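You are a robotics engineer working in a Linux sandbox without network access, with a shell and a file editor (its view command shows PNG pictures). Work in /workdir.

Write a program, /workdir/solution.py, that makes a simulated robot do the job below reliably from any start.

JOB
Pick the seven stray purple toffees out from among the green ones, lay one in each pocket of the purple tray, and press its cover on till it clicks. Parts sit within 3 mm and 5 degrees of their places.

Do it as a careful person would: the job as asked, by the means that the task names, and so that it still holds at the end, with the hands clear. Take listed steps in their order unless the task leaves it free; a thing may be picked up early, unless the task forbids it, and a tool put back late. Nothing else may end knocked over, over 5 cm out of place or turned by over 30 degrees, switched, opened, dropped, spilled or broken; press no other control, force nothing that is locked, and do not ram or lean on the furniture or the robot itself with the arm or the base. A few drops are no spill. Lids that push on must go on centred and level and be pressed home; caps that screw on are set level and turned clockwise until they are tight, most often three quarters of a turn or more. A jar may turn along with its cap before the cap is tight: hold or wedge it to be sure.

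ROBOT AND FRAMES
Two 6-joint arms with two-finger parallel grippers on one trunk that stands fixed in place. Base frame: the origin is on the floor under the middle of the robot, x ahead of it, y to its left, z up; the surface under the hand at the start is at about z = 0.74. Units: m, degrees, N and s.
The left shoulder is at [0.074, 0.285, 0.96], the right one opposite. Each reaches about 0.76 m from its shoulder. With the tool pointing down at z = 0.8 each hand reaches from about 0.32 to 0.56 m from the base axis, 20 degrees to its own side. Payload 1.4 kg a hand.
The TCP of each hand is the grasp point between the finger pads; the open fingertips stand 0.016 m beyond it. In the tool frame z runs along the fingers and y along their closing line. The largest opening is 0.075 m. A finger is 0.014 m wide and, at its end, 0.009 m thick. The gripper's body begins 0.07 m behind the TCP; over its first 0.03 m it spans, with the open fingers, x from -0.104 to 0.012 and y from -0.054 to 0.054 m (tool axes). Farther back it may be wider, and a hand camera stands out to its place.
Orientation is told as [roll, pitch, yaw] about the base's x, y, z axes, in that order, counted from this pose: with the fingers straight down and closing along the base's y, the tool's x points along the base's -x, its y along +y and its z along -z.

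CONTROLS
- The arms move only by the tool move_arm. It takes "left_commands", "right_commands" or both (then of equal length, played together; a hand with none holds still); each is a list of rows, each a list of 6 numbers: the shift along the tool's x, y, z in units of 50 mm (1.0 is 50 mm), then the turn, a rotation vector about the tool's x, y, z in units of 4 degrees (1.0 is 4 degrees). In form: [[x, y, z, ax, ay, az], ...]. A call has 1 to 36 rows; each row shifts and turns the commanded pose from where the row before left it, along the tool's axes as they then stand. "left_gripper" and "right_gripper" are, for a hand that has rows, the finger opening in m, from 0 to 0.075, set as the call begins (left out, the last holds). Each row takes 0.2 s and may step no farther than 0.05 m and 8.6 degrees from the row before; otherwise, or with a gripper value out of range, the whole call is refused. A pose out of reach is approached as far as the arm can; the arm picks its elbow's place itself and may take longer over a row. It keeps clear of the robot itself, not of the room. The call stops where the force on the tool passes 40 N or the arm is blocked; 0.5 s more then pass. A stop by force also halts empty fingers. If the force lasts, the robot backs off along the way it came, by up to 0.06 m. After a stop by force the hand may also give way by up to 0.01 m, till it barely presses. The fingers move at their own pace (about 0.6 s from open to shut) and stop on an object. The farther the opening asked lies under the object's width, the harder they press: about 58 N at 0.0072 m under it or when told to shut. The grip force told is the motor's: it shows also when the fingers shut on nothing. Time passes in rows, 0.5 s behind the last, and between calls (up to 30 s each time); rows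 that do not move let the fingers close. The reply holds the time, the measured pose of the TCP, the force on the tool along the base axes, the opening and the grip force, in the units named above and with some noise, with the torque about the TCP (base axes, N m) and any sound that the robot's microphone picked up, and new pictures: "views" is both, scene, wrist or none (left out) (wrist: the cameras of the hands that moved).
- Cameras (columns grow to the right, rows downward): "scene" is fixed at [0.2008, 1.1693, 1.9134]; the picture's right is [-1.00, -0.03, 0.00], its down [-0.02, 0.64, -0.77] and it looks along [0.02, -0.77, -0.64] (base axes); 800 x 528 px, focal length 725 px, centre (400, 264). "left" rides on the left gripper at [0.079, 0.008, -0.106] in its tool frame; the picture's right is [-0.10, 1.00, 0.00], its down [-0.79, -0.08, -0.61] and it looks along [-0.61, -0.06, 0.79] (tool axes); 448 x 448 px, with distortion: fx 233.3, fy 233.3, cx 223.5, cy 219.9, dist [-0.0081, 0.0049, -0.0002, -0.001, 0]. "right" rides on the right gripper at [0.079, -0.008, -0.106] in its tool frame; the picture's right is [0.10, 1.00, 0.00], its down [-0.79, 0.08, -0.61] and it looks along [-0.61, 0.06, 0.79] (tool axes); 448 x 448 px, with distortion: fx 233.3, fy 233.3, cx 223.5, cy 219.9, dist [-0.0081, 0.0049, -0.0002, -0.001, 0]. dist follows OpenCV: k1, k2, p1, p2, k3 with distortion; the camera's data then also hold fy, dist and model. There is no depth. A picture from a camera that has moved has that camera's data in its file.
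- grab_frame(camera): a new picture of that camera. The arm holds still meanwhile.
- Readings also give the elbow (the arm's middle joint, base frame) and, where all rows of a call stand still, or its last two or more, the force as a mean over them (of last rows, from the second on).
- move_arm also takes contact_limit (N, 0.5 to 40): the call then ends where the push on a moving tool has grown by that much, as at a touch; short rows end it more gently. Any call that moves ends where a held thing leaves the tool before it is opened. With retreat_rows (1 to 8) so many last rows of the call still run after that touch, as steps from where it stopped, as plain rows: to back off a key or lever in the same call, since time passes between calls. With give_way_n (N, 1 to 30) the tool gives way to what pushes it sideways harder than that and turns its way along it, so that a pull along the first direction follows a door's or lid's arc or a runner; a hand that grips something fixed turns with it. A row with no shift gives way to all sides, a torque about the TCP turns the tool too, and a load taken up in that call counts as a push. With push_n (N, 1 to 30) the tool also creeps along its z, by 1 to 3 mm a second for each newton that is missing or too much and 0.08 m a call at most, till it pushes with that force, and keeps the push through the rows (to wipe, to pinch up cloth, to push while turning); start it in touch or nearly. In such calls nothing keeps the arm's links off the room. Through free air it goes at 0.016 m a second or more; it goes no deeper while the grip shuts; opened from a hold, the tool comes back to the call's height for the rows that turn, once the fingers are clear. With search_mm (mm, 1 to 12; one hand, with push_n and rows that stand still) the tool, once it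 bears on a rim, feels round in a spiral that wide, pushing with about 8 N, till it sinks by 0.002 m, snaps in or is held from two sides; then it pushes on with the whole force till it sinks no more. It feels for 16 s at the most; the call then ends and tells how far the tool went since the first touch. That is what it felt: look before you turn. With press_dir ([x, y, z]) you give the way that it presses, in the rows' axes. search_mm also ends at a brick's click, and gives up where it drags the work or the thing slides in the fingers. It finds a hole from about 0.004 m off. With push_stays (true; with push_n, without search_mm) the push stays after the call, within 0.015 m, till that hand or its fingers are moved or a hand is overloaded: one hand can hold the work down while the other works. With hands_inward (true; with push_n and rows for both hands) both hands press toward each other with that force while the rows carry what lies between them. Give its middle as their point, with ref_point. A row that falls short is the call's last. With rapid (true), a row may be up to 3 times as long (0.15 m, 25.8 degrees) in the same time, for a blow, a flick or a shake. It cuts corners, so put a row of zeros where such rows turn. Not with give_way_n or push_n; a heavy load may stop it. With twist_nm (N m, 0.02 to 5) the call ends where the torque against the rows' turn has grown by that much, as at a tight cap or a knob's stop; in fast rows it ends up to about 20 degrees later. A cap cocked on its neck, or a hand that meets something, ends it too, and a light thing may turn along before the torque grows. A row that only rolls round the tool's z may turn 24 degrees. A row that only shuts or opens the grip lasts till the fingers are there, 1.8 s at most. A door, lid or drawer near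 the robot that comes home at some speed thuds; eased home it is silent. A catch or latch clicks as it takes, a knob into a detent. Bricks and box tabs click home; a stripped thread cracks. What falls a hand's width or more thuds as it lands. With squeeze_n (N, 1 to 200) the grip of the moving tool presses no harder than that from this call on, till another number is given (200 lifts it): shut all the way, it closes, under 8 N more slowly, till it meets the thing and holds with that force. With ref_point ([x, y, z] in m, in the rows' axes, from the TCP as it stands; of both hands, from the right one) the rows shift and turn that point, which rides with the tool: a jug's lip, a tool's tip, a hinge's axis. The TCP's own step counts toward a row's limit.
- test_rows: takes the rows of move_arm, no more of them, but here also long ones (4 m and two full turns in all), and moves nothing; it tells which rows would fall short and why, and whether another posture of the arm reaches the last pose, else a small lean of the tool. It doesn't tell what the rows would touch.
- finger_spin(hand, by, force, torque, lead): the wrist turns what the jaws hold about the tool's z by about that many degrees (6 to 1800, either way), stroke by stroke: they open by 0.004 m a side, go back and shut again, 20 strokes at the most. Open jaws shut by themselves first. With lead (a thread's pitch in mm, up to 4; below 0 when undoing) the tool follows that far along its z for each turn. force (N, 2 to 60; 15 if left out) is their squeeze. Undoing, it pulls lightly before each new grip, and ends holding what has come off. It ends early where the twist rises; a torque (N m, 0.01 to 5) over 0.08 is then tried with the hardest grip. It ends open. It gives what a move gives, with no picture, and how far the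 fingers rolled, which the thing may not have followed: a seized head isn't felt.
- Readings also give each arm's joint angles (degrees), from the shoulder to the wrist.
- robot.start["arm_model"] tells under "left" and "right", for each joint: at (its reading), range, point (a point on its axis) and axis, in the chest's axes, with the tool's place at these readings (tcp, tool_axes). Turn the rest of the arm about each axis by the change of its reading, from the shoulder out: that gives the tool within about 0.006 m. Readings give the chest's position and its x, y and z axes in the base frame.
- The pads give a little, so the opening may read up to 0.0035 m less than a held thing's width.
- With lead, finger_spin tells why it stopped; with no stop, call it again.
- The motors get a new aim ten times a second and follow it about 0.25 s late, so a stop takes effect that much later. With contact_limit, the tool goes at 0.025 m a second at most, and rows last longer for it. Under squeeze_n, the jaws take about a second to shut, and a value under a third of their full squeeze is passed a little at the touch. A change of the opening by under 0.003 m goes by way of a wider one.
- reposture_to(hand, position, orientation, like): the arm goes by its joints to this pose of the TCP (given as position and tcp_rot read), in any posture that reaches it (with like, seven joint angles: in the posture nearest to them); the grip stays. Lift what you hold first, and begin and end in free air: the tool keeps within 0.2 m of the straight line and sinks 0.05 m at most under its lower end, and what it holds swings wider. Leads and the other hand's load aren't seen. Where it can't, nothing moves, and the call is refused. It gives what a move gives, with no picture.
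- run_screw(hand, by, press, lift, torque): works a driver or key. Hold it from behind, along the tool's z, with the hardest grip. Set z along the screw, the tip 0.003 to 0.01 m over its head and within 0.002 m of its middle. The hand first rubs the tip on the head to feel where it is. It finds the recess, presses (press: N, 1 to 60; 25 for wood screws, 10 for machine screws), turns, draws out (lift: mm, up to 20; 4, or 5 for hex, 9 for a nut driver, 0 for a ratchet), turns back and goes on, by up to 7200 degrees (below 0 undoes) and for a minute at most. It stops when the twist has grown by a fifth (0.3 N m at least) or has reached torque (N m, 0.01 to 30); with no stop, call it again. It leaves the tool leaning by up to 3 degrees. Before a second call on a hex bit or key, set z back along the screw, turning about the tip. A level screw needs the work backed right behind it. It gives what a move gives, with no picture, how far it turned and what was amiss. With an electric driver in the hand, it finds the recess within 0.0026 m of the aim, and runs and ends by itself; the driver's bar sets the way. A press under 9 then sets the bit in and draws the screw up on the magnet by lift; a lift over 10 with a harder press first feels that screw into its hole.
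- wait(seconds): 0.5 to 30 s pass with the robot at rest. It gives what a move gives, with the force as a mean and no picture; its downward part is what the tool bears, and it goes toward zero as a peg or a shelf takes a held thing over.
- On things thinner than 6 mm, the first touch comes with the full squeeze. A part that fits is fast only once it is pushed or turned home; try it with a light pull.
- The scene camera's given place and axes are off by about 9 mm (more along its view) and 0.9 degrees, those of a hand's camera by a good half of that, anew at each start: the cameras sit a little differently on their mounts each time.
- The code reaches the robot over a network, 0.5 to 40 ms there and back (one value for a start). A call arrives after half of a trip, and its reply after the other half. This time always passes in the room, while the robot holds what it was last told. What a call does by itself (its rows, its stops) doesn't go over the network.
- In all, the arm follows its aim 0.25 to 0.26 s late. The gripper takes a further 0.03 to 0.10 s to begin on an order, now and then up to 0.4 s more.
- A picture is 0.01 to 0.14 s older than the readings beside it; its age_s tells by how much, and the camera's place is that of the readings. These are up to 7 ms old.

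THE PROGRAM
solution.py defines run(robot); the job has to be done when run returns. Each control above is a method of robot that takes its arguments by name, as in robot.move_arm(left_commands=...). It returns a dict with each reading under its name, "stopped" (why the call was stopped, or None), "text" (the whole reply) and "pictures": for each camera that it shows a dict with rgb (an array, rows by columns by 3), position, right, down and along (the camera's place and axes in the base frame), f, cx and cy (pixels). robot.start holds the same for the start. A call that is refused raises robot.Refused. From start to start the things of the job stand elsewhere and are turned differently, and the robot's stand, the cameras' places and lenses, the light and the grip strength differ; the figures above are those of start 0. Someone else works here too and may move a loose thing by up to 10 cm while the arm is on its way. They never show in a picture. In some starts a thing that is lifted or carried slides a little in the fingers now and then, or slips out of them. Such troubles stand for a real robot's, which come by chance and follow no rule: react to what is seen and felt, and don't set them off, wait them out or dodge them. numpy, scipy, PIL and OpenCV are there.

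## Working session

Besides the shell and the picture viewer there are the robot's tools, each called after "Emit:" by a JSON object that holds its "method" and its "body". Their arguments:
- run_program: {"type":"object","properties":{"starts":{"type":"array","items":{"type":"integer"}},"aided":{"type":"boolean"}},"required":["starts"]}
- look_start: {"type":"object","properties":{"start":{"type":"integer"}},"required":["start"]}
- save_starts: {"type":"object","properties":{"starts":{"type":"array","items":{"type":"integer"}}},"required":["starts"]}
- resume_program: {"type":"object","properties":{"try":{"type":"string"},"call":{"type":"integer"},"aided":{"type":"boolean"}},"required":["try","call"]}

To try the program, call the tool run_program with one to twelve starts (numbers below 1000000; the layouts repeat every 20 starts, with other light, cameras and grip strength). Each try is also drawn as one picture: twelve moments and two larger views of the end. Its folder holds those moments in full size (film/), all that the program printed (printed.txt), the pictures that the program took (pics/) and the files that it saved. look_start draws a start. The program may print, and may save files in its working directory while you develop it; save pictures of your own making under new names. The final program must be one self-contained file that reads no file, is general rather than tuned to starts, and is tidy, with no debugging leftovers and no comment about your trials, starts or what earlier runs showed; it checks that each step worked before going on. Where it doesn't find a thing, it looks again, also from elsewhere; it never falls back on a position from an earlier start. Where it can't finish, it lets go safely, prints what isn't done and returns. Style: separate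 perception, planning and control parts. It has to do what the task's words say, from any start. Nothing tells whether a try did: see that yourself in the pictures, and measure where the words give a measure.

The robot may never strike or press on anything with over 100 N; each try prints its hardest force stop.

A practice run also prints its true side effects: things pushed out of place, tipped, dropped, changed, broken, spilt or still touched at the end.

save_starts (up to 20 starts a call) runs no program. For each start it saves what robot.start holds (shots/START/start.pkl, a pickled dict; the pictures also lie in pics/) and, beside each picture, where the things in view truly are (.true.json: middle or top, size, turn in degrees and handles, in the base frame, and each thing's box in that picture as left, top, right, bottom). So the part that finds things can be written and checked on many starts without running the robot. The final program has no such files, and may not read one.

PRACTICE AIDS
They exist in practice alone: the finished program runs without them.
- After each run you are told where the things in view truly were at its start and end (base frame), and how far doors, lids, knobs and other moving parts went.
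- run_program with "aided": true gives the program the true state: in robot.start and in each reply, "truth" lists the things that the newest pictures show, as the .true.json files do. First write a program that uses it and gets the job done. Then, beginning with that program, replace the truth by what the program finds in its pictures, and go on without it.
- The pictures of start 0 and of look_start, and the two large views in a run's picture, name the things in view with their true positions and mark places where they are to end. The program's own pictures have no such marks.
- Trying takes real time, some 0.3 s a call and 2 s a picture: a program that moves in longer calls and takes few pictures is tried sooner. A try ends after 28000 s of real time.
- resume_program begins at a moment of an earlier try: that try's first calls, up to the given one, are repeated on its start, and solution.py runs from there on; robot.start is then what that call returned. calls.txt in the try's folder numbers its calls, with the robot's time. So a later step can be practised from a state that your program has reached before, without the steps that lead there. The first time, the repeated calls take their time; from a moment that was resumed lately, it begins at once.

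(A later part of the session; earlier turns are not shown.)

```bash
cd /workdir; sed -n 1,420p dev/p1.py
```

```text
"""Sort the purple toffees into the tasting tray and press its cover on.

The joint readings are degrees off and the hand cameras sit loosely, so every
fine step is steered by pictures: outlines of the parts are fitted to the hand
camera's image, and the camera is tied to the tool by finding the fingertips.
The right hand fills and closes the tray; the left hand brings within its reach
the toffees that lie too far away.

Lengths are in metres and angles in radians. Poses are 4 x 4 matrices.
"""
from collections import namedtuple
from dataclasses import dataclass
from itertools import product

import cv2
import numpy as np
from scipy.ndimage import map_coordinates
from scipy.spatial.transform import Rotation

MM = 1e-3
DEG = np.pi / 180

# The parts. A toffee's frame is at its middle, those of the others lie under theirs.
TABLE_Z = 0.74
TOFFEE_HALF = np.array([15.5, 30, 8]) * MM
LYING_Z = TABLE_Z + 4 * MM + TOFFEE_HALF[2]
BIN_HALF, BIN_WALL = np.array([160, 135]) * MM, 4 * MM
BIN_RIM_PROFILE = np.array([(-135, -27), (35, 50)]) * MM    # height over y: the front is lower
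TRAY_HALF = np.array([101, 85]) * MM
DECK_HALF = np.array([94.2, 78.3]) * MM
FLANGE_H, POCKET_FLOOR_H, DECK_H = 4.7 * MM, 6.2 * MM, 14 * MM
POCKET_HALF = np.array([17.7, 32.3]) * MM
LINER_INSET = 1.15 * MM
POCKETS = np.array([(44.2 * (i - 1.5), -36.1) for i in range(4)]
                   + [(44.2 * (i - 1), 36.1) for i in range(3)]) * MM
COVER_HALF = np.array([98, 82, 14.4]) * MM
HANDLE_HALF = np.array([7.6, 24.3, 10.7]) * MM
HANDLE_H = 2 * COVER_HALF[2] + HANDLE_HALF[2]
COVER_HOME_H = 6 * MM

# The robot. The plate that carries the arms overhangs the table's near edge.
FINGERS_DOWN = np.diag([-1.0, 1.0, -1.0])
FULL_OPENING = 75 * MM
FINGER_REACH, FINGER_HALF_WIDTH, FINGER_THICKNESS = 16 * MM, 7 * MM, 9 * MM
SEEN_TIP = np.array([7.5, 1.7, 12.7]) * MM
BODY_END = np.array([-104, 0, -70]) * MM
PLATE_X, PLATE_Z = 0.165, 0.865


# ------------------------------------------------------------------ geometry

def rotation(vector):
    return Rotation.from_rotvec(vector).as_matrix()


def rotvec(matrix):
    return Rotation.from_matrix(matrix).as_rotvec()


def pose(rot=np.eye(3), pos=(0, 0, 0)):
    frame = np.eye(4)
    frame[:3, :3], frame[:3, 3] = rot, pos
    return frame


def flat_pose(x, y, z, yaw):
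    return pose(rotation([0, 0, yaw]), (x, y, z))


def inverse(frame):
    return pose(frame[:3, :3].T, -frame[:3, :3].T @ frame[:3, 3])


def transform(frame, points):
    return np.asarray(points) @ frame[:3, :3].T + frame[:3, 3]


def small_move(six):
    return pose(rotation(six[3:]), six[:3])


def shifted(frame, x=0.0, y=0.0, z=0.0):
    return pose(frame[:3, :3], frame[:3, 3] + (x, y, z))


def gap(frame, goal):
    """Shift and turn, along the base axes, that take frame to goal."""
    return np.r_[goal[:3, 3] - frame[:3, 3], rotvec(goal[:3, :3] @ frame[:3, :3].T)]


def moved(frame, six):
    return pose(rotation(six[3:]) @ frame[:3, :3], frame[:3, 3] + six[:3])


def apart(frame, other):
    """The level distance between two poses."""
    return np.linalg.norm(frame[:2, 3] - other[:2, 3])


def yaw_of(frame):
    return np.arctan2(frame[1, 0], frame[0, 0])


def flattened(frame):
    return flat_pose(*frame[:3, 3], np.arctan2(-frame[0, 1], frame[1, 1]))


def both_ways(frame):
    """A symmetric part's pose and the same turned by half a turn."""
    return [frame, frame @ flat_pose(0, 0, 0, np.pi)]


def wrap(angle, period=2 * np.pi):
    return (angle + period / 2) % period - period / 2


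def orthonormal(matrix):
    u, _, vt = np.linalg.svd(matrix)
    return u @ vt


def tool_pose(pos, yaw, lean=0.0):
    """Fingers down; a positive lean points them away from the hand's camera."""
    return pose(rotation([0, 0, yaw]) @ rotation([0, -lean, 0]) @ FINGERS_DOWN, pos)


def with_z(points, z=0.0):
    return np.concatenate([points, np.broadcast_to(z, points.shape[:-1])[..., None]], axis=-1)


def underside(half):
    """The lower corners of a box."""
    return np.array(list(product((-1, 1), (-1, 1), (-1,)))) * half


def rectangle_points(half, step, inset):
    """Points along the sides of a rectangle, with their outward normals."""
    points, normals = [], []
    for normal in np.array([(1.0, 0), (-1, 0), (0, 1), (0, -1)]):
        along = np.array([-normal[1], normal[0]])
        reach = np.abs(along) @ half - inset
        spots = np.linspace(-reach, reach, int(2 * reach / step) + 1)[:, None]
        points.append(normal * half + spots * along)
        normals.append(normal + 0 * spots)
    return np.vstack(points), np.vstack(normals)


def box_silhouette(half, height, eye, step):
    """Points on the edges that bound a box as seen from eye, with their normals and directions."""
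    centre = np.array([0, 0, height])
    points, normals, directions = [], [], []
    for axis, along in enumerate(np.eye(3)):
        spots = np.arange(step / 2 - half[axis], half[axis] - step / 4, step)[:, None]
        for one, other in product((-1, 1), repeat=2):
            faces = np.array([one * np.roll(along, 1), other * np.roll(along, 2)])
            if np.ptp(np.sign(faces @ (eye - centre) - np.abs(faces) @ half)) > 0:
                points.append(centre + faces.sum(0) * half + spots * along)
                normals.append(faces.sum(0) + 0 * spots)
                directions.append(along + 0 * spots)
    return np.vstack(points), np.vstack(normals), np.vstack(directions)


def pocket_poses(tray):
    """The poses of toffees that sit in the pockets."""
    return [tray @ flat_pose(x, y, POCKET_FLOOR_H + TOFFEE_HALF[2], 0) for x, y in POCKETS]


def robust_fit(residuals, spreads, scale, start=None, rounds=3):
    """Gauss-Newton with a Cauchy loss and a zero-mean prior of the given spreads."""
    information = np.diag(np.asarray(spreads) ** -2.0)
    x = np.zeros(len(spreads)) if start is None else start
    for _ in range(rounds):
        r = residuals(x)
        jac = np.array([residuals(x + step) - r for step in 1e-6 * np.eye(len(x))]).T / 1e-6
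        weight = 1 / (1 + (r / scale) ** 2) / max(scale, 0.6) ** 2
        hessian = jac.T @ (jac * weight[:, None]) + information
        x = x - np.linalg.solve(hessian, jac.T @ (weight * r) + information @ x)
    return x


# ---------------------------------------------------------------- perception

WIDE, NARROW = (9, 6, 4, 2.5), (4, 3, 2.5)    # search radii for edges, in pixels

Fit = namedtuple("Fit", "pose hits")


def sample(image, pixels):
    return map_coordinates(image, [pixels[..., 1], pixels[..., 0]], order=1, cval=np.nan)


class View:
    """A white-balanced picture, scaled so that the table has a brightness of about 1."""

    def __init__(self, picture):
        self.focal = np.array([picture["f"], picture.get("fy", picture["f"])])
        self.centre = np.array([picture["cx"], picture["cy"]])
        self.dist = np.array(picture.get("dist", np.zeros(5)), float)
        axes = np.array([picture["right"], picture["down"], picture["along"]]).T
        self.pose = pose(orthonormal(axes), picture["position"])
        rgb = np.asarray(picture["rgb"], np.float32)
        pixels = rgb[::3, ::3].reshape(-1, 3)
        grey = pixels[np.ptp(pixels, axis=1) <= max(0.25, np.percentile(
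            np.ptp(pixels, axis=1) / (pixels.mean(1) + 1), 20)) * (pixels.mean(1) + 1)]
        light = grey[grey.mean(1) >= 0.6 * np.percentile(grey.mean(1), 90)]
        self.rgb = rgb / np.maximum(np.median(light, axis=0), 1)
        self.red, self.green, self.blue = self.rgb.transpose(2, 0, 1)
        self.soft = cv2.GaussianBlur(self.rgb, (0, 0), 0.8)
        self.tint = self.soft[..., 1:].min(2) - self.soft[..., 0]
        self.purple = (self.soft[..., 2] - self.soft[..., 1]) / (self.soft.mean(2) + 0.1)

    def project(self, points):
        depth = np.maximum(points[..., 2], 1e-3)
        x, y = points[..., 0] / depth, points[..., 1] / depth
        k1, k2, p1, p2, k3 = self.dist
        r2 = np.minimum(x * x + y * y, 4)
        gain = 1 + r2 * (k1 + r2 * (k2 + r2 * k3))
        bent = np.stack([x * gain + 2 * p1 * x * y + p2 * (r2 + 2 * x * x),
                         y * gain + p1 * (r2 + 2 * y * y) + 2 * p2 * x * y], -1)
        return bent * self.focal + self.centre

    def edges(self, image, frame, points, normals, radius, along=None):
        """The strongest rise in brightness near each model point, along its normal."""
        along = np.cross([0, 0, 1.0], normals) if along is None else along
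        at = self.project(transform(frame, points))
        tangent = self.project(transform(frame, points + MM * along)) - at
        tangent /= np.linalg.norm(tangent, axis=1)[:, None] + 1e-9
        normal = np.c_[-tangent[:, 1], tangent[:, 0]]
        outward = self.project(transform(frame, points + MM * normals)) - at
        normal *= np.sign((normal * outward).sum(1))[:, None]
        steps = np.arange(-radius - 1, radius + 1.01, 0.25)
        line = at[:, None] + steps[None, :, None] * normal[:, None]
        profile = sum(sample(image, line + k * tangent[:, None]) for k in (-0.7, 0, 0.7)) / 3
        rise, steps = np.nan_to_num(profile[:, 8:] - profile[:, :-8]), steps[4:-4]
        peak = rise.max(1)
        near_peak = np.abs(steps - steps[rise.argmax(1)][:, None]) < 2
        weight = np.clip(rise - peak[:, None] / 2, 0, None) * near_peak
        offset = (weight * steps).sum(1) / (weight.sum(1) + 1e-9)
        peak = peak * np.isfinite(profile).all(1) * (np.abs(offset) < radius - 0.5)
        return at + offset[:, None] * normal, normal, peak


class Matches:
    """Model points paired with the picture's edges."""

    def __init__(self, *parts):
        points, pixels, normals, self.good = map(np.concatenate, zip(*parts))
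        self.points, self.pixels, self.normals = points[self.good], pixels[self.good], normals[self.good]

    def errors(self, view, frame):
        return ((view.project(transform(frame, self.points)) - self.pixels) * self.normals).sum(1)

    def hits(self, view, frame, within=1.2):
        """For every model point, whether an edge was found right at it."""
        hit = self.good.copy()
        hit[self.good] = np.abs(self.errors(view, frame)) < within
        return hit


TRAY_BORDER, TRAY_BORDER_OUT = rectangle_points(TRAY_HALF, 5 * MM, 12 * MM)


def match_tray(view, frame, radius):
    """The tray's border, then its pockets; which edge shows depends on where the camera is."""
    eye = inverse(frame)[:3, 3]
    away = TRAY_BORDER_OUT
    flange, deck, eye_at = np.abs(away) @ TRAY_HALF, np.abs(away) @ DECK_HALF, away @ eye[:2]
    side_shows = eye_at > flange
    deck_hides = ~side_shows & ((deck - eye_at) / (eye[2] - DECK_H) > (flange - eye_at) / (eye[2] - FLANGE_H))
    border = with_z(TRAY_BORDER + away * np.where(deck_hides, deck - flange, 0)[:, None],
                    np.where(side_shows, 0, np.where(deck_hides, DECK_H, FLANGE_H)))
    rim, out = rectangle_points(POCKET_HALF, 5 * MM, 5 * MM)
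    rim, out = (POCKETS[:, None] + rim).reshape(-1, 2), np.tile(out, (len(POCKETS), 1))
    slope = ((eye[:2] - rim) * out).sum(1) / (eye[2] - DECK_H)
    liner_shows = slope * (DECK_H - POCKET_FLOOR_H) < LINER_INSET
    rim = with_z(rim - out * (LINER_INSET * liner_shows)[:, None], np.where(liner_shows, POCKET_FLOOR_H, DECK_H))
    points = np.vstack([border, rim])
    pixels, normals, rise = view.edges(view.green, frame, points, with_z(np.vstack([away, -out])), radius)
    inside, outside = pixels - 2.5 * normals, pixels + 2.5 * normals
    good = ((rise > 0.1) & (sample(view.purple, inside) > 0.2) & (sample(view.purple, outside) < 0.15)
            & (sample(view.green, outside) > 0.4))
    return Matches((points, pixels, normals, good))


def border_found(hits):
    """Whether the tray's border pins it down both ways."""
    sides = [hits[:len(TRAY_BORDER)][TRAY_BORDER_OUT @ out > 0.5].mean() for out in ((1, 0), (-1, 0), (0, 1), (0, -1))]
    return min(max(sides[:2]), max(sides[2:])) > 0.35


BIN_BORDER, BIN_BORDER_OUT = rectangle_points(BIN_HALF, 8 * MM, 15 * MM)


def bin_outline(eye):
    """Where the tint of the bin's clear walls ends: at the rim, or at the foot of a wall seen from outside."""
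    from_inside = BIN_BORDER_OUT @ eye[:2] < np.abs(BIN_BORDER_OUT) @ BIN_HALF
    return with_z(BIN_BORDER, np.interp(BIN_BORDER[:, 1], *BIN_RIM_PROFILE) * from_inside)


def match_bin(view, frame, radius):
    points = bin_outline(inverse(frame)[:3, 3])
    pixels, normals, rise = view.edges(-view.tint, frame, points, with_z(BIN_BORDER_OUT), radius)
    both_sides = pixels + np.array([-2.5, 2.5])[:, None, None] * normals
    inside, outside = sample(view.tint, both_sides)
    good = (rise > 0.01) & (inside - outside > 0.015) & (outside > -0.06) & (sample(view.green, both_sides) > 0.45).all(0)
    return Matches((points, pixels, normals, good))


def toffee_outline():
    """Points on the two crimps: halfway up each tooth, and along the crimps' sides."""
    ends = [(x, s * 28.25, 0, 0, s, 0) for s in (-1, 1) for x in np.arange(-13.95, 14, 3.1)]
    sides = [(s * 15.4, e * y, 0, s, 0, 0) for e in (-1, 1) for s in (-1, 1) for y in (21, 23, 25, 27)]
    table = np.array(ends + sides, float)
    return table[:, :3] * MM, table[:, 3:]


TOFFEE_EDGE, TOFFEE_EDGE_OUT = toffee_outline()


def match_toffee(view, frame, radius):
    pixels, normals, rise = view.edges(view.blue, frame, TOFFEE_EDGE, TOFFEE_EDGE_OUT, radius)
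    inside, outside = pixels - 2.5 * normals, pixels + 2.5 * normals
    dark, light = sample(view.soft[..., 2], inside), sample(view.soft[..., 2], outside)
    crimp = sample(view.purple, inside) > np.where(sample(view.soft[..., 1], inside) < 0.15, -0.02, 0.1)
    good = (rise > 0.07) & (dark < 0.5) & (light > 1.4 * dark) & crimp
    return Matches((TOFFEE_EDGE, pixels, normals, good))


def handle_edges(view, frame, radius):
    points, out, along = box_silhouette(HANDLE_HALF, HANDLE_H, inverse(frame)[:3, 3], 2 * MM)
    pixels, normals, rise = view.edges(view.green, frame, points, out, radius, along)
    inside, outside = sample(view.purple, pixels - 2.5 * normals), sample(view.purple, pixels + 2.5 * normals)
    return points, pixels, normals, (rise > 0.06) & (inside > 0.25) & (outside < 0.7 * inside)


def shell_edges(view, frame, radius):
    points, out, along = box_silhouette(COVER_HALF, COVER_HALF[2], inverse(frame)[:3, 3], 5 * MM)
    pixels, normals, rise = view.edges(view.red, frame, points, out, radius, along)
    inside = pixels - 2.5 * normals
    return points, pixels, normals, (rise > 0.03) & (sample(view.green, inside) > 0.45) & (sample(view.purple, inside) < 0.15)


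def match_handle(view, frame, radius):
    return Matches(handle_edges(view, frame, radius))


def match_cover(view, frame, radius):
    return Matches(handle_edges(view, frame, radius), shell_edges(view, frame, radius))


def find_fingertips(view, mount, opening):
    """The camera's pose on the tool from where the fingertips show, or None if they are unclear."""
    tips = np.array([SEEN_TIP * (1, side, 1) + (0, side * opening / 2, 0) for side in (-1, 1)])
    zoom, found = 8, []
    for column, row in view.project(transform(inverse(mount), tips)).astype(int):
        patch = cv2.resize(view.green[row - 35:row + 55, column - 35:column + 35], None,
                           fx=zoom, fy=zoom, interpolation=cv2.INTER_CUBIC)
        dark, light = np.percentile(patch, 6), np.median(patch[:20 * zoom])
        count, labels = cv2.connectedComponents((patch < (dark + light) / 2).astype(np.uint8))
        rows, columns = np.nonzero(labels == np.bincount(labels[-1], minlength=count + 1)[1:].argmax() + 1)
        if light < 1.8 * dark or len(rows) == 0 or rows.min() == 0:
            return None
        point = columns[rows < rows.min() + 1.5 * zoom]
        if np.ptp(point) > 9 * zoom:
            return None
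        found.append((column - 35.5 + (point.mean() + 0.5) / zoom, row - 35.5 + rows.min() / zoom))

    def errors(x):
        return (view.project(transform(inverse(moved(mount, x)), tips)) - found).ravel() * 4

    x = robust_fit(errors, [30 * MM] * 3 + [1.5 * DEG] * 3, 2.0, rounds=25)
    plausible = np.abs(x[:3]).max() < 16 * MM and np.abs(x[3:]).max() < 2 * DEG
    return moved(mount, x) if plausible else None


class Eye:
    """A hand's camera, and what it tells about the hand's true tilt and height.

    The reading's error is kept as two tilts, in and across the arm's own vertical
    plane, and a height. It is learnt from things that are known to lie flat.
    """

    def __init__(self, mount):
        self.mount, self.calibrated = mount, False
        self.error = np.zeros(3)
        self.view = self.reading = self.bearing = self.levelled_at = None

    def take(self, picture, reading, bearing):
        self.view, self.reading, self.bearing = View(picture), reading, bearing

    def offset(self, bearing, change=0.0):
        tilt_out, tilt_round, height = self.error + change
        return np.r_[0, 0, height, rotation([0, 0, bearing]) @ (tilt_out, tilt_round, 0)]

    def camera(self, change=0.0):
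        return moved(self.reading, self.offset(self.bearing, change)) @ self.mount

    def look_up(self, image, points):
        return sample(image, self.view.project(transform(inverse(self.camera()), points)))

    def from_above(self, image, centre, reach, z, cell):
        """A square map of the image laid on the plane at height z, with each cell's place."""
        span = np.arange(-round(reach / cell), round(reach / cell) + 1) * cell
        places = np.dstack(np.meshgrid(centre[0] + span, centre[1] + span))
        return self.look_up(image, with_z(places, z)).astype(np.float32), places

    def doubt(self):
        """Grows from 0 to 1 with the way that the hand has come since its error was learnt."""
        if self.levelled_at is None:
            return 3.0
        way = gap(self.levelled_at, self.reading)
        return min(1.0, np.linalg.norm(way[:3]) / 0.06 + np.linalg.norm(way[3:]) / (20 * DEG))

    def level(self, things, believable, doubt):
        """Fit things (match, pose) that lie flat, and the hand's error with them; None if it isn't believable."""
        tilt, slack = (0.15 + doubt) * DEG, (2 + 8 * min(doubt, 1)) * MM
        spreads = np.r_[tilt, tilt, slack / 2, np.tile([slack, slack, slack / 0.15], len(things))]

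        def placed(x):
            return [moved(frame, np.r_[dx, dy, 0, 0, 0, turn])
```

```bash
cd /workdir; sed -n 420,702p dev/p1.py
```

```text
            return [moved(frame, np.r_[dx, dy, 0, 0, 0, turn])
                    for (_, frame), (dx, dy, turn) in zip(things, x[3:].reshape(-1, 3))]

        def seen(x):
            to_camera = inverse(self.camera(x[:3]))
            return [to_camera @ frame for frame in placed(x)]

        def errors(x):
            return np.concatenate([m.errors(self.view, frame) for m, frame in zip(matches, seen(x))])

        x = np.zeros(len(spreads))
        for radius in WIDE if doubt > 0.4 else NARROW:
            matches = [match(self.view, frame, radius) for (match, _), frame in zip(things, seen(x))]
            x = robust_fit(errors, spreads, radius / 5, x)
        hits = matches[0].hits(self.view, seen(x)[0])
        dbg('level', things[0][0].__name__, len(things), placed(x)[0][:3, 3] / MM, yaw_of(placed(x)[0]) / DEG, hits.sum(), len(hits), (self.error + x[:3]) / [DEG, DEG, MM], believable(hits))
        if not believable(hits):
            return None
        self.error, self.levelled_at = self.error + x[:3], self.reading
        return placed(x)[0]

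    def fit(self, match, frame, spreads, radii):
        """Fit one thing in all six ways; spreads are along and about its own axes."""
        start = inverse(self.camera()) @ frame
        x = np.zeros(6)
        for radius in radii:
            matches = match(self.view, start @ small_move(x), radius)
            x = robust_fit(lambda x: matches.errors(self.view, start @ small_move(x)), spreads, radius / 5, x)
        return Fit(frame @ small_move(x), matches.hits(self.view, start @ small_move(x)))

    def hits(self, match, frame, within):
        seen = inverse(self.camera()) @ frame
        return match(self.view, seen, within + 2).hits(self.view, seen, within)


def template_search(top, places, template, reach, yaws):
    """Best score and yaw at every cell for a template given as a function of its own x and y."""
    cell = places[0, 1, 0] - places[0, 0, 0]
    span = np.arange(-round(reach / cell), round(reach / cell) + 1) * cell
    x, y = np.meshgrid(span, span)
    scores = []
    for yaw in yaws:
        kernel = template(x * np.cos(yaw) + y * np.sin(yaw), y * np.cos(yaw) - x * np.sin(yaw))
        kernel = (kernel / kernel[kernel > 0].sum()).astype(np.float32)
        scores.append(cv2.filter2D(np.nan_to_num(top), -1, kernel, borderType=cv2.BORDER_CONSTANT))
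    return np.max(scores, axis=0), np.asarray(yaws)[np.argmax(scores, axis=0)]


def peaks(score, yaw, places, z, least, room):
    """Poses at the best scores, no two within room (half sizes) of each other."""
    found = []
    while score.max() > least and len(found) < 12:
        best = np.unravel_index(score.argmax(), score.shape)
        found.append(flat_pose(*places[best], z, yaw[best]))
        local = transform(inverse(found[-1]), with_z(places, z))
        score = np.where((np.abs(local[..., :2]) < room).all(2), 0, score)
    return found


def tray_template(x, y):
    plastic = (np.abs(x) < TRAY_HALF[0]) & (np.abs(y) < TRAY_HALF[1])
    weight = np.where(plastic, 1.0, -1.0 * ((np.abs(x) < TRAY_HALF[0] + 0.02) & (np.abs(y) < TRAY_HALF[1] + 0.02)))
    for px, py in POCKETS:
        weight[(np.abs(x - px) < POCKET_HALF[0]) & (np.abs(y - py) < POCKET_HALF[1])] = -0.7
    return weight


def toffee_template(x, y):
    x, y = np.abs(x) / MM, np.abs(y) / MM
    return np.select([(x < 15) & (y < 18), (x < 15) & (y < 29), (x < 21) & (y < 35)], [0.15, 1.0, -0.6], 0.0)


def handle_template(x, y):
    x, y = np.abs(x) / MM, np.abs(y) / MM
    return np.select([(x < 8) & (y < 25), (x < 18) & (y < 40), (x < 30) & (y < 52)], [1.0, 0.0, -0.3], 0.0)


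def plastic_colour(view):
    return np.clip(view.purple / 0.3, 0, 1) * np.clip((view.soft[..., 2] - 0.35) / 0.25, 0, 1)


def crimp_colour(view):
    return np.clip((view.purple - 0.08) / 0.17, 0, 1) * np.clip((0.6 - view.soft[..., 2]) / 0.25, 0, 1)


def find_tray(eye, centre, reach):
    top, places = eye.from_above(plastic_colour(eye.view), centre, reach + 0.14, TABLE_Z + 0.012, 3 * MM)
    score, yaw = template_search(top, places, tray_template, 0.16, np.arange(0, 360, 4) * DEG)
    for guess in peaks(score, yaw, places, TABLE_Z, 0.25, TRAY_HALF)[:1]:
        return follow_tray(eye, guess)
    return None


def follow_tray(eye, tray, close=False):
    """The tray's pose near where it was, or None. Close up, only a part of it has to show."""
    if close:
        return eye.level([(match_tray, tray)], lambda hits: hits.sum() >= 30, eye.doubt())
    return eye.level([(match_tray, tray)], border_found, max(eye.doubt(), 1))


def search_bin(eye, guess, reach, turn, step):
    """The pose on a grid round the guess at which the bin's outline best divides tinted from clear."""
    tint = np.where((eye.view.soft[..., 1] > 0.45) & (eye.view.tint > -0.06), eye.view.tint, np.nan)
    outline = bin_outline((inverse(guess) @ eye.camera())[:3, 3])[::2]
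    pairs = outline + np.array([-0.7, 0.7])[:, None, None] * step * with_z(BIN_BORDER_OUT[::2])
    span = np.linspace(-reach, reach, 2 * round(reach / step) + 1)
    shifts = np.array(list(product(span, span, (0,))))
    found = []
    for yaw in np.linspace(-turn, turn, 2 * round(turn * 0.2 / step) + 1):
        turned = guess @ flat_pose(0, 0, 0, yaw)
        inside, outside = eye.look_up(tint, transform(turned, pairs)[:, None] + shifts[:, None])
        score = np.nansum(np.clip((inside - outside) / 0.04, -1, 1), axis=1) - np.linalg.norm(shifts, axis=1) / reach
        found.append((score.max(), shifted(turned, *shifts[score.argmax()])))
    dbg('bin score', max(f[0] for f in found))
    return max(found, key=lambda scored: scored[0])[1]


def find_bin(eye, guess, reach, turn, toffees):
    """The bin's pose near the guess, or None. The eye is levelled on it and on the toffees that lie in it."""
    lying = [toffee for toffee in toffees if toffee[2, 3] < LYING_Z + 10 * MM]
    if lying:
        eye.error[2] += LYING_Z - np.median([toffee[2, 3] for toffee in lying])
    things = [(match_toffee, shifted(flattened(toffee), z=LYING_Z - toffee[2, 3])) for toffee in lying]
    guess = search_bin(eye, search_bin(eye, guess, reach, turn, 10 * MM), 12 * MM, 4 * DEG, 4 * MM)
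    return eye.level([(match_bin, guess)] + things, lambda hits: hits.sum() >= 12, max(eye.doubt(), 1))


def fit_toffee(eye, guess):
    return eye.fit(match_toffee, flattened(guess), np.array([10 * MM, 10 * MM, 6 * MM, 0.7 * DEG, 0.7 * DEG, 8 * DEG]), WIDE)


def find_toffees(eye, centre, reach, z=LYING_Z):
    """The purple toffees that show clearly within reach of centre."""
    top, places = eye.from_above(crimp_colour(eye.view), centre, reach + 0.04, z, 2 * MM)
    score, yaw = template_search(top, places, toffee_template, 0.042, np.arange(0, 180, 6) * DEG)
    score[np.linalg.norm(places - centre[:2], axis=2) > reach] = 0
    guesses = peaks(score, yaw, places, z, 0.45, (0.027, 0.05))
    fits = [fit_toffee(eye, guess) for guess in guesses]
    dbg('toffees', [((f.pose[:3, 3] / MM).round().astype(int).tolist(), round(float(f.hits.mean()), 2)) for f in fits])
    return [fit.pose for fit in fits if fit.hits.mean() > 0.55]


def follow_toffee(eye, toffee):
    """The toffee's pose near where it was, or None."""
    fit = fit_toffee(eye, toffee)
    dbg('toffee', fit.pose[:3, 3] / MM, yaw_of(fit.pose) / DEG, fit.hits.mean())
    if fit.hits.mean() > 0.6:
        return fit.pose
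    for found in find_toffees(eye, toffee[:3, 3], 15 * MM, toffee[2, 3]):
        return max(both_ways(found), key=lambda way: way[:3, 0] @ toffee[:3, 0])
    return None


def toffee_top():
    x, y = np.meshgrid(np.arange(-11, 12.0), np.arange(-17, 18.0))
    return np.dstack([x, y, 8 * np.sqrt((1 - (x / 18) ** 2) * (1 - (y / 23) ** 2))]) * MM


TOFFEE_TOP = toffee_top()


def wrapper_print(eye, toffee):
    """The print on a toffee's top, freed of the lighting, as a unit vector."""
    pixels = eye.view.project(transform(inverse(eye.camera()) @ toffee, TOFFEE_TOP)).astype(np.float32)
    shade = np.log(cv2.remap(eye.view.soft, pixels, None, cv2.INTER_LINEAR) + 0.03)
    hue = shade - shade.mean(2, keepdims=True)
    parts = hue - hue.mean((0, 1)), shade - cv2.GaussianBlur(shade, (0, 0), 3)
    return np.concatenate([part.ravel() / (np.linalg.norm(part) + 1e-6) for part in parts]) / np.sqrt(2)


def follow_held_toffee(eye, toffee, first_print):
    """The pose of a toffee in the fingers, which may have slid or swivelled in them; None if it is lost."""
    def slid(along, up, swivel):
        return toffee @ small_move(np.array([0, along * MM, up * MM, swivel * DEG, 0, 0]))

    def likeness(slide):
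        return wrapper_print(eye, slid(*slide)) @ first_print

    as_before = likeness((0, 0, 0))
    dbg('held', as_before, likeness((-1, 0, 0)), likeness((1, 0, 0)))
    if as_before > max(0.7, likeness((-1, 0, 0)), likeness((1, 0, 0))):
        return toffee
    best = np.array(max(product(np.arange(-21, 22, 1.5), (0, -6, -12), range(-45, 46, 15)), key=likeness))
    for share in (1, 1, 0.5, 0.5, 0.25):
        steps = np.array(list(product((0, -1, 1), (0, -1, 1), (0, -5, 5)))) * share
        best = max(best + steps * (1, 1.5, 1), key=likeness)
    dbg('slipped', best, likeness(best))
    if likeness(best) < max(0.6, as_before + 0.03):
        return toffee if as_before > 0.6 else None
    fit = eye.fit(match_toffee, slid(*best), np.array([0.3 * MM, 2 * MM, 2 * MM, 5 * DEG, 0.3 * DEG, 0.3 * DEG]), NARROW)
    both_ends = min(fit.hits[TOFFEE_EDGE_OUT[:, 1] == end].mean() for end in (-1, 1)) >= 0.6
    dbg('refit', gap(np.eye(4), inverse(toffee) @ fit.pose) / ([MM] * 3 + [DEG] * 3), fit.hits.mean(), both_ends)
    return fit.pose if both_ends else slid(*best)


def pocket_state(eye, pocket):
    """'empty', 'filled' (a toffee sits in it as it should) or 'unclear'."""
    floor = transform(pocket, np.array(list(product((-9, 0, 9), range(-22, 23, 4), (-8,)))) * MM)
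    bare = (eye.look_up(eye.view.green, floor) > 0.45) & (eye.look_up(eye.view.purple, floor) < 0.1)
    if bare.mean() > 0.95:
        return "empty"
    fit = eye.fit(match_toffee, pocket, np.array([3 * MM, 3 * MM, 0.3 * MM, 0.3 * DEG, 0.3 * DEG, 3 * DEG]), (5, 4, 3))
    corners = transform(inverse(pocket) @ fit.pose, underside(TOFFEE_HALF))
    dbg('pocket', bare.mean(), gap(np.eye(4), inverse(pocket) @ fit.pose) / ([MM] * 3 + [DEG] * 3), fit.hits.mean())
    inside = (np.abs(corners[:, :2]) < POCKET_HALF + 1.5 * MM).all()
    return "filled" if inside and fit.hits.mean() > 0.4 else "unclear"


def fit_cover(eye, guess, radii=WIDE):
    return eye.fit(match_cover, guess, np.array([8 * MM, 8 * MM, 5 * MM, 2 * DEG, 2 * DEG, 5 * DEG]), radii)


def follow_cover(eye, cover):
    """The cover's pose near where it was, or None."""
    cover = eye.fit(match_handle, cover, np.array([10 * MM, 10 * MM, 2 * MM, 0.3 * DEG, 0.3 * DEG, 6 * DEG]), WIDE).pose
    fit = fit_cover(eye, cover)
    dbg('cover', fit.pose[:3, 3] / MM, rotvec(fit.pose[:3, :3] @ flattened(fit.pose)[:3, :3].T)[:2] / DEG, yaw_of(fit.pose) / DEG, fit.hits.mean())
    return fit.pose if fit.hits.mean() > 0.45 else None


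def follow_held_cover(eye, cover):
    """The pose of the cover in the fingers, which may have slid or swivelled in them; None if it is lost."""
    hits = eye.hits(match_cover, cover, 1.2).mean()
    starts = [cover @ pose(pos=(0, 0, HANDLE_H)) @ small_move(np.array([0, 0, -drop * MM, swivel * DEG, 0, 0]))
              @ pose(pos=(0, 0, -HANDLE_H)) for drop, swivel in product((0, 6), (0, -6, 6))]
    best = max((fit_cover(eye, start) for start in starts[:1 if hits > 0.6 else None]), key=lambda fit: fit.hits.sum())
    dbg('cover held', hits, gap(np.eye(4), inverse(cover) @ best.pose) / ([MM] * 3 + [DEG] * 3), best.hits.mean())
    if best.hits.mean() < hits + 0.12:
        return cover if hits > 0.3 else None
    return best.pose if best.hits.mean() > 0.4 else None


def find_cover(eye, centre, reach):
    top, places = eye.from_above(plastic_colour(eye.view), centre, reach + 0.06, TABLE_Z + HANDLE_H, 2 * MM)
    score, yaw = template_search(top, places, handle_template, 0.06, np.arange(0, 180, 6) * DEG)
    for guess in peaks(score, yaw, places, TABLE_Z, 0.5, (0.03, 0.04))[:4]:
        cover = follow_cover(eye, guess)
        if cover is not None:
            return cover
    return None


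def green_toffees(eye, centre, reach):
    """A map of the green wrappers round a place."""
    greens, places = eye.from_above(np.clip(-eye.view.purple - 0.1, 0, 0.3), centre, reach, centre[2], 2 * MM)
    return cv2.GaussianBlur(np.nan_to_num(greens), (0, 0), 1), places


class Surroundings:
    """How far each place round a toffee is from its neighbours, and from what can't be seen."""

    CELL, REACH = 1 * MM, 0.1

    def __init__(self, eye, toffee):
        blue, places = eye.from_above(eye.view.soft[..., 2], toffee[:3, 3], self.REACH, toffee[2, 3], self.CELL)
        local = transform(inverse(toffee), with_z(places, toffee[2, 3]))
        own = (np.abs(local[..., :2]) < TOFFEE_HALF[:2] + 2.5 * MM).all(2)
        taken = ~(blue > 0.6 * np.nanpercentile(blue, 70)) & ~own
        taken = cv2.morphologyEx(taken.astype(np.uint8), cv2.MORPH_OPEN, np.ones((3, 3), np.uint8))
        taken = cv2.morphologyEx(taken, cv2.MORPH_CLOSE, np.ones((5, 5), np.uint8))
        self.distance = self.CELL * (cv2.distanceTransform(1 - taken, cv2.DIST_L2, 3)
                                     - cv2.distanceTransform(taken, cv2.DIST_L2, 3))
        self.corner = places[0, 0]
        self.toffee = toffee
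        self.greens = green_toffees(eye, toffee[:3, 3], self.REACH)[0]
        dbg_map(self, blue, taken)

    def room(self, points):
        """The least distance from the points to a neighbour; negative inside one."""
        return np.nan_to_num(sample(self.distance, (points[..., :2] - self.corner) / self.CELL), nan=-0.02).min()

    def recognise(self, eye, z):
        """Where another eye sees the toffee's place, by the green toffees round it; None if it doesn't."""
        greens, places = green_toffees(eye, np.r_[self.toffee[:2, 3], z], self.REACH + 0.03)
        middle, size = len(self.greens) // 2, self.greens.shape
        turns = np.arange(-12, 12.1, 1.5)
        scores = np.array([cv2.matchTemplate(greens, cv2.warpAffine(
            self.greens, cv2.getRotationMatrix2D((middle, middle), -turn, 1), size), cv2.TM_CCOEFF_NORMED) for turn in turns])
        turn, row, column = np.unravel_index(scores.argmax(), scores.shape)
        dbg('recognise', scores.max(), turns[turn], (places[row + middle, column + middle] - self.toffee[:2, 3]) / MM)
        if scores.max() < 0.4:
            return None
        return flat_pose(*places[row + middle, column + middle], z, yaw_of(self.toffee) + turns[turn] * DEG)
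```

```bash
cd /workdir; cat dev/p2.py
```

```text
# ------------------------------------------------------------------ planning

LIFT = 62 * MM              # takes a toffee from the bin's floor over its rim
TIP_ABOVE_BASE = 5.5 * MM   # how far the fingertips stay above a toffee's underside
SLIDING_OPENING = 12 * MM

Grip = namedtuple("Grip", "tool opening cost")    # tool: its pose in the gripped thing's frame


class Kinematics:
    """The arm's joints as the robot describes them."""

    def __init__(self, start, side):
        model = start["arm_model"][side]
        self.used = [i for i, axis in enumerate(model["axis"]) if np.any(axis)]
        chest = pose(np.array(start["chest axes"]).T, start["chest position"])
        self.at = np.array(model["at"])[self.used] * DEG
        self.limits = np.array(model["range"])[self.used] * DEG + (3 * DEG, -3 * DEG)
        self.limits[2, 0] = max(self.limits[2, 0], 25 * DEG)
        self.points = transform(chest, np.array(model["point"])[self.used])
        axes = np.array(model["axis"])[self.used] @ chest[:3, :3].T
        self.axes = axes / np.linalg.norm(axes, axis=1)[:, None]
        self.tool = chest @ pose(orthonormal(np.array(model["tool_axes"]).T), model["tcp"])

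    def bearing(self, pos):
        return np.arctan2(pos[1] - self.points[0, 1], pos[0] - self.points[0, 0])

    def distance(self, pos):
        return np.linalg.norm(pos[:2] - self.points[0, :2])

    def forward(self, joints):
        frame, points, axes = np.eye(4), [], []
        for turn, point, axis in zip(rotation(self.axes * (joints - self.at)[:, None]), self.points, self.axes):
            points.append(transform(frame, point))
            axes.append(frame[:3, :3] @ axis)
            frame = frame @ pose(turn, point - turn @ point)
        frame = frame @ self.tool
        return frame, np.vstack([np.cross(axes, frame[:3, 3] - points).T, np.transpose(axes)])

    def solve(self, goal):
        """Joint angles that reach the goal with some room to spare, or None."""
        bearing = self.bearing(goal[:3, 3])
        roll = wrap(bearing - yaw_of(goal @ pose(FINGERS_DOWN)))
        if abs(roll) > np.abs(self.limits[5]).max() + 15 * DEG:
            return None
        joints = np.array([bearing * np.sign(self.axes[0, 2]), 0.6, 1.7, 0.9, np.pi / 2,
                           roll * np.sign(self.axes[5] @ self.tool[:3, 2])])
        weight = np.array([1, 1, 1, 0.2, 0.2, 0.2])
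        for _ in range(14):
            joints = np.clip(joints, *self.limits.T)
            frame, jac = self.forward(joints)
            error, jac = weight * gap(frame, goal), jac * weight[:, None]
            if np.linalg.norm(error) < 2e-5:
                return joints
            step = np.linalg.solve(jac.T @ jac + 1e-5 * np.eye(6), jac.T @ error)
            joints = joints + step * min(1, 0.5 / np.abs(step).max())
        return None


def clears_plate(tool, opening):
    """Whether the gripper and its camera keep clear of the robot's own plate."""
    jaw = opening / 2 / MM
    corners = [(x, side * y, z) for side in (-1, 1) for x, y, z in (
        (7, jaw + 18, 0), (12, max(jaw + 26, 35), -70), (-60, max(jaw + 26, 45), -70), (29, 10, -90), (95, 15, -100))]
    at = transform(tool, np.array(corners) * MM)
    return not np.any((at[:, 0] < PLATE_X + 2 * MM) & (at[:, 2] < PLATE_Z))


def grip_on(heading, lean, tip_height, along=0.0):
    """The tool's pose in a thing's frame, along being towards the side away from the camera.

    tip_height is how far the fingers' lowest corner stays above the thing's origin.
    """
    drop = FINGER_REACH * np.cos(lean) + FINGER_HALF_WIDTH * abs(np.sin(lean))
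    offset = along - 10 * MM * np.sin(lean)
    return tool_pose((offset * np.cos(heading), offset * np.sin(heading), tip_height + drop), heading, lean)


TOFFEE_GRIPS = [Grip(grip_on(heading * DEG, lean * DEG, TIP_ABOVE_BASE - TOFFEE_HALF[2], along * MM), opening * MM,
                     0.2 * abs(lean + 8) + 0.15 * abs(along) + (42 - opening))
                for heading, lean, along, opening in product((90, -90), (-15, -10, -5, 0, 8), range(-15, 16, 5), (42, 37))]


def footprints(tool, opening):
    """Where the two open fingertips come down."""
    return transform(tool, [(x, side * (opening / 2 + y), FINGER_REACH - 3 * MM) for side in (-1, 1)
                            for x in np.linspace(-1, 1, 3) * FINGER_HALF_WIDTH for y in (0, FINGER_THICKNESS)])


def ranked_grips(toffee, surroundings, bin_middle):
    """Grips whose fingers fit between the neighbours, best first; the hand should stay over the bin."""
    ranked = []
    for grip in TOFFEE_GRIPS:
        tool = toffee @ grip.tool
        room = surroundings.room(footprints(tool, grip.opening)) / MM if surroundings else np.inf
        overhang = np.linalg.norm(transform(tool, BODY_END)[:2] - bin_middle) / MM - 170
        if room > 1:
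            ranked.append(grip._replace(cost=grip.cost + 4 * max(5 - room, 0) + 0.3 * max(overhang, 0)))
    return sorted(ranked, key=lambda grip: grip.cost)


def camera_x(hand, tool):
    return (tool @ hand.eye.mount)[0, 3]


def way_to_put(hand, place, tool, opening, least_camera_x=0.0):
    """The place, turned so that the hand can put its load there and see past the plate; or None."""
    for way in sorted(both_ways(place), key=lambda way: (way @ tool)[0, 0]):
        if camera_x(hand, way @ tool) >= least_camera_x and hand.can_work_at(way @ tool, opening):
            return way
    return None


def plan_move(hand, toffee, places, surroundings, bin_middle):
    """A grip on the toffee and the number of the first place that it can be taken to with it; or None."""
    grips, feasible = ranked_grips(toffee, surroundings, bin_middle), {}
    for in_sight, (number, place) in product((True, False), enumerate(places)):
        least_camera_x = in_sight * min(PLATE_X - 10 * MM, place[0, 3] - 0.125 + hand.eye.mount[0, 3])
        for index, grip in enumerate(grips):
            if index not in feasible:
                feasible[index] = hand.can_work_at(toffee @ grip.tool, grip.opening)
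            if feasible[index] and way_to_put(hand, place, grip.tool, 38 * MM, least_camera_x) is not None:
                return grip, number
    return None


def can_grip(hand, toffee):
    """Whether the hand could grip the toffee if it lay alone."""
    return any(hand.can_work_at(toffee @ grip.tool, grip.opening) for grip in TOFFEE_GRIPS)


def presses_on(hand, toffee):
    """The poses in which the hand can set its fingertips on the toffee's back."""
    presses = [toffee @ grip_on(heading * DEG, lean * DEG, TOFFEE_HALF[2])
               for lean, heading in product((-10, 0, 10), (0, 180, 90, -90))]
    return [press for press in presses if hand.can_work_at(press, SLIDING_OPENING)]


def plan_slide(hand, toffee, surroundings, bin_middle):
    """A pressing pose on a toffee that can't be gripped, and a shift to where it can; or None."""
    outline = transform(toffee, with_z(rectangle_points(TOFFEE_HALF[:2], 6 * MM, 1 * MM)[0]))
    shifts = []
    for shift in np.array(list(product(range(-40, 41, 5), repeat=2))) * MM:
        pushed = -min(surroundings.room(outline + np.r_[shift * share, 0]) for share in (0.33, 0.66, 1))
        if pushed < 8 * MM and np.linalg.norm(shift) >= 10 * MM:
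            shifts.append((np.linalg.norm(shift) + 4 * max(pushed + 2 * MM, 0), *shift))
    presses = presses_on(hand, toffee)
    for _, x, y in sorted(shifts):
        there = shifted(toffee, x, y)
        grips = [grip for grip in ranked_grips(there, surroundings, bin_middle)
                 if clears_plate(hand.as_read(shifted(there @ grip.tool, x=-4 * MM)), grip.opening)]
        if any(hand.can_work_at(there @ grip.tool, grip.opening) for grip in grips[:30]):
            for press in presses:
                if hand.reaches(shifted(press, x, y), SLIDING_OPENING):
                    return press, (x, y)
    return None


def viewpoint(hand, target, distance, turns=(0, 25, 50, -25, 75, -50), leans=(0, 10, 20, 30), rise=0.4):
    """A pose that shows the target clear of the fingers and of the plate, or None.

    turns are from the arm's own direction, in degrees like the leans; rise is the
    tangent of the angle by which the target lies above the picture's middle.
    """
    ray = np.array([0, -rise, 1]) / np.hypot(rise, 1)
    bearing = hand.arm.bearing(target)
    for turn, lean, farther in product(turns, leans, (0, 0.015, 0.03)):
        tool = tool_pose((0, 0, 0), bearing + np.sign(bearing) * turn * DEG, lean * DEG)
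        tool[:3, 3] = target - transform(tool @ hand.eye.mount, ray * (distance + farther))
        camera = (tool @ hand.eye.mount)[:3, 3]
        past_plate = camera[0] + (target[0] - 0.035 - camera[0]) * (camera[2] - PLATE_Z) / (camera[2] - target[2])
        if past_plate > PLATE_X and tool[2, 3] > target[2] + 0.074 and hand.reaches(tool, 42 * MM):
            return tool
    return None


def plan_cover_grip(hand, cover, tray):
    """A grip on the handle, across it or else over its ends, and the cover's place to go with it."""
    home = shifted(tray, z=COVER_HOME_H)
    for headings, opening in (((90, -90), 34 * MM), ((0, 180), 66 * MM)):
        for lean, heading in product((-8, 0, 6, 12, 18, 24, 30), headings):
            tool = grip_on(heading * DEG, lean * DEG, 2 * COVER_HALF[2] + 4 * MM)
            if hand.can_work_at(cover @ tool, opening, 40 * MM) and way_to_put(hand, home, tool, opening) is not None:
                return Grip(tool, opening, 0)
    return None


# ------------------------------------------------------------------- control

class Setback(Exception):
    """A step didn't work; the job is taken up again from a new look."""


@dataclass
class Load:
    """What a hand carries."""

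    tool: np.ndarray        # the tool's pose in the thing's frame
    taken_at: np.ndarray    # the tool's pose when it gripped
    follow: callable        # finds the thing's pose in the newest picture from a guess


class Hand:
    """Moves one arm, in poses as its eye believes them to be."""

    def __init__(self, robot, side):
        self.robot, self.side = robot, side
        self.arm = Kinematics(robot.start, side)
        self.reply = robot.start
        self.command = self.reading()
        self.eye = Eye(inverse(self.reading()) @ View(robot.start["pictures"][side]).pose)
        self.interrupted = False
        self.sounds = []
        self.load = None

    def read(self, name):
        return self.reply[self.side + "_" + name]

    def reading(self):
        turn = Rotation.from_euler("xyz", self.read("tcp_rot"), degrees=True).as_matrix()
        return pose(turn @ FINGERS_DOWN, self.read("position"))

    def pose(self):
        reading = self.reading()
        return moved(reading, self.eye.offset(self.arm.bearing(reading[:3, 3])))

    def holds(self):
        return self.read("width") > 8 * MM and self.read("grasp_force") > 4

    def as_read(self, goal):
        return moved(goal, -self.eye.offset(self.arm.bearing(goal[:3, 3])))

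    def reaches(self, goal, opening):
        command = self.as_read(goal)
        return clears_plate(command, opening) and self.arm.solve(command) is not None

    def can_work_at(self, goal, opening, lift=LIFT):
        return self.reaches(goal, opening) and self.reaches(shifted(goal, z=lift), opening)

    def play(self, path, opening=None, rest=0, look=True, **options):
        """Run through the commanded poses, then take a picture."""
        rows = []
        for before, after in zip([self.command] + path, path):
            step = inverse(before) @ after
            rows.append(np.r_[step[:3, 3] / 0.05, rotvec(step[:3, :3]) / (4 * DEG)].tolist())
        options[self.side + "_commands"] = rows + [[0.0] * 6] * rest
        if opening is not None:
            options[self.side + "_gripper"] = float(np.clip(opening, 0, FULL_OPENING))
        self.reply = self.robot.move_arm(views="wrist" if look else "none", **options)
        self.sounds.append(str(self.reply.get("heard", "")))
        self.interrupted = bool(self.reply["stopped"]) or any("out of reach" in key for key in self.reply)
        if self.interrupted:
            self.command = self.reading()
        elif path:
            self.command = path[-1]
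        if look:
            reading = self.reading()
            self.eye.take(self.reply["pictures"][self.side], reading, self.arm.bearing(reading[:3, 3]))

    def straight(self, command, step=0.035, **options):
        way = gap(self.command, command)
        count = int(max(np.linalg.norm(way[:3]) / step, np.linalg.norm(way[3:]) / (7 * DEG))) + 1
        path = [moved(self.command, way * (i + 1) / count) for i in range(count)]
        self.follow(path, **options)

    def follow(self, path, **options):
        while len(path) > 30:
            self.play(path[:30], **dict(options, look=False))
            if self.interrupted:
                return self.play([], **dict(options, rest=1))
            path = path[30:]
        self.play(path, **options)

    def go(self, goal, **options):
        self.straight(self.as_read(goal), **options)

    def nudge(self, six, **options):
        """Move the command by so much, which also works off the joints' friction."""
        self.straight(moved(self.command, np.asarray(six, float)), **options)

    def rise(self, height, **options):
        self.straight(pose(self.command[:3, :3], self.command[:3, 3] * (1, 1, 0)
                           + (0, 0, self.reading()[2, 3] + height)), step=0.02, **options)

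    def grip(self, opening, rest=3, **options):
        self.play([], opening=opening, rest=rest, **options)

    def swing(self, goal, **options):
        """Go by the joints, which keeps clear of their limits, and never dip below the ends."""
        command = self.as_read(goal)
        first = np.array(self.read("joint angles"))[self.arm.used] * DEG
        last = self.arm.solve(command)
        if last is None:
            return self.straight(command, **options)
        lowest = min(self.command[2, 3], command[2, 3])
        fine = [self.arm.forward(first + (last - first) * share)[0] for share in np.linspace(0, 1, 21)]
        ways = np.array([gap(a, b) for a, b in zip(fine, fine[1:])])
        count = int(20 * max(np.linalg.norm(ways[:, :3], axis=1).max() / 0.033,
                             np.linalg.norm(ways[:, 3:], axis=1).max() / (7 * DEG))) + 1
        path = [self.arm.forward(first + (last - first) * i / count)[0] for i in range(count)]
        path = [shifted(frame, z=max(lowest - frame[2, 3], 0)) for frame in path] + [command]
        start = gap(self.command, path[1])
        near = np.linalg.norm(start[:3]) < 0.048 and np.linalg.norm(start[3:]) < 8.3 * DEG
        self.follow(path[1:] if near else [moved(self.command, start / 2)] + path[1:], **options)

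    def steer(self, aim, good_enough, tries=7):
        """Nudge towards the pose that aim() reads from the newest picture; True once it is there."""
        for attempt in range(tries + 1):
            goal = aim()
            error = gap(self.pose(), goal)
            dbg('steer', error / ([MM] * 3 + [DEG] * 3))
            if good_enough(inverse(goal) @ self.pose()):
                return True
            if attempt == tries or np.linalg.norm(gap(self.reading(), self.command)[:3]) > 12 * MM:
                return False
            self.nudge(error * (1 if np.linalg.norm(error[:3]) > 4 * MM else 0.8), step=0.015)
```

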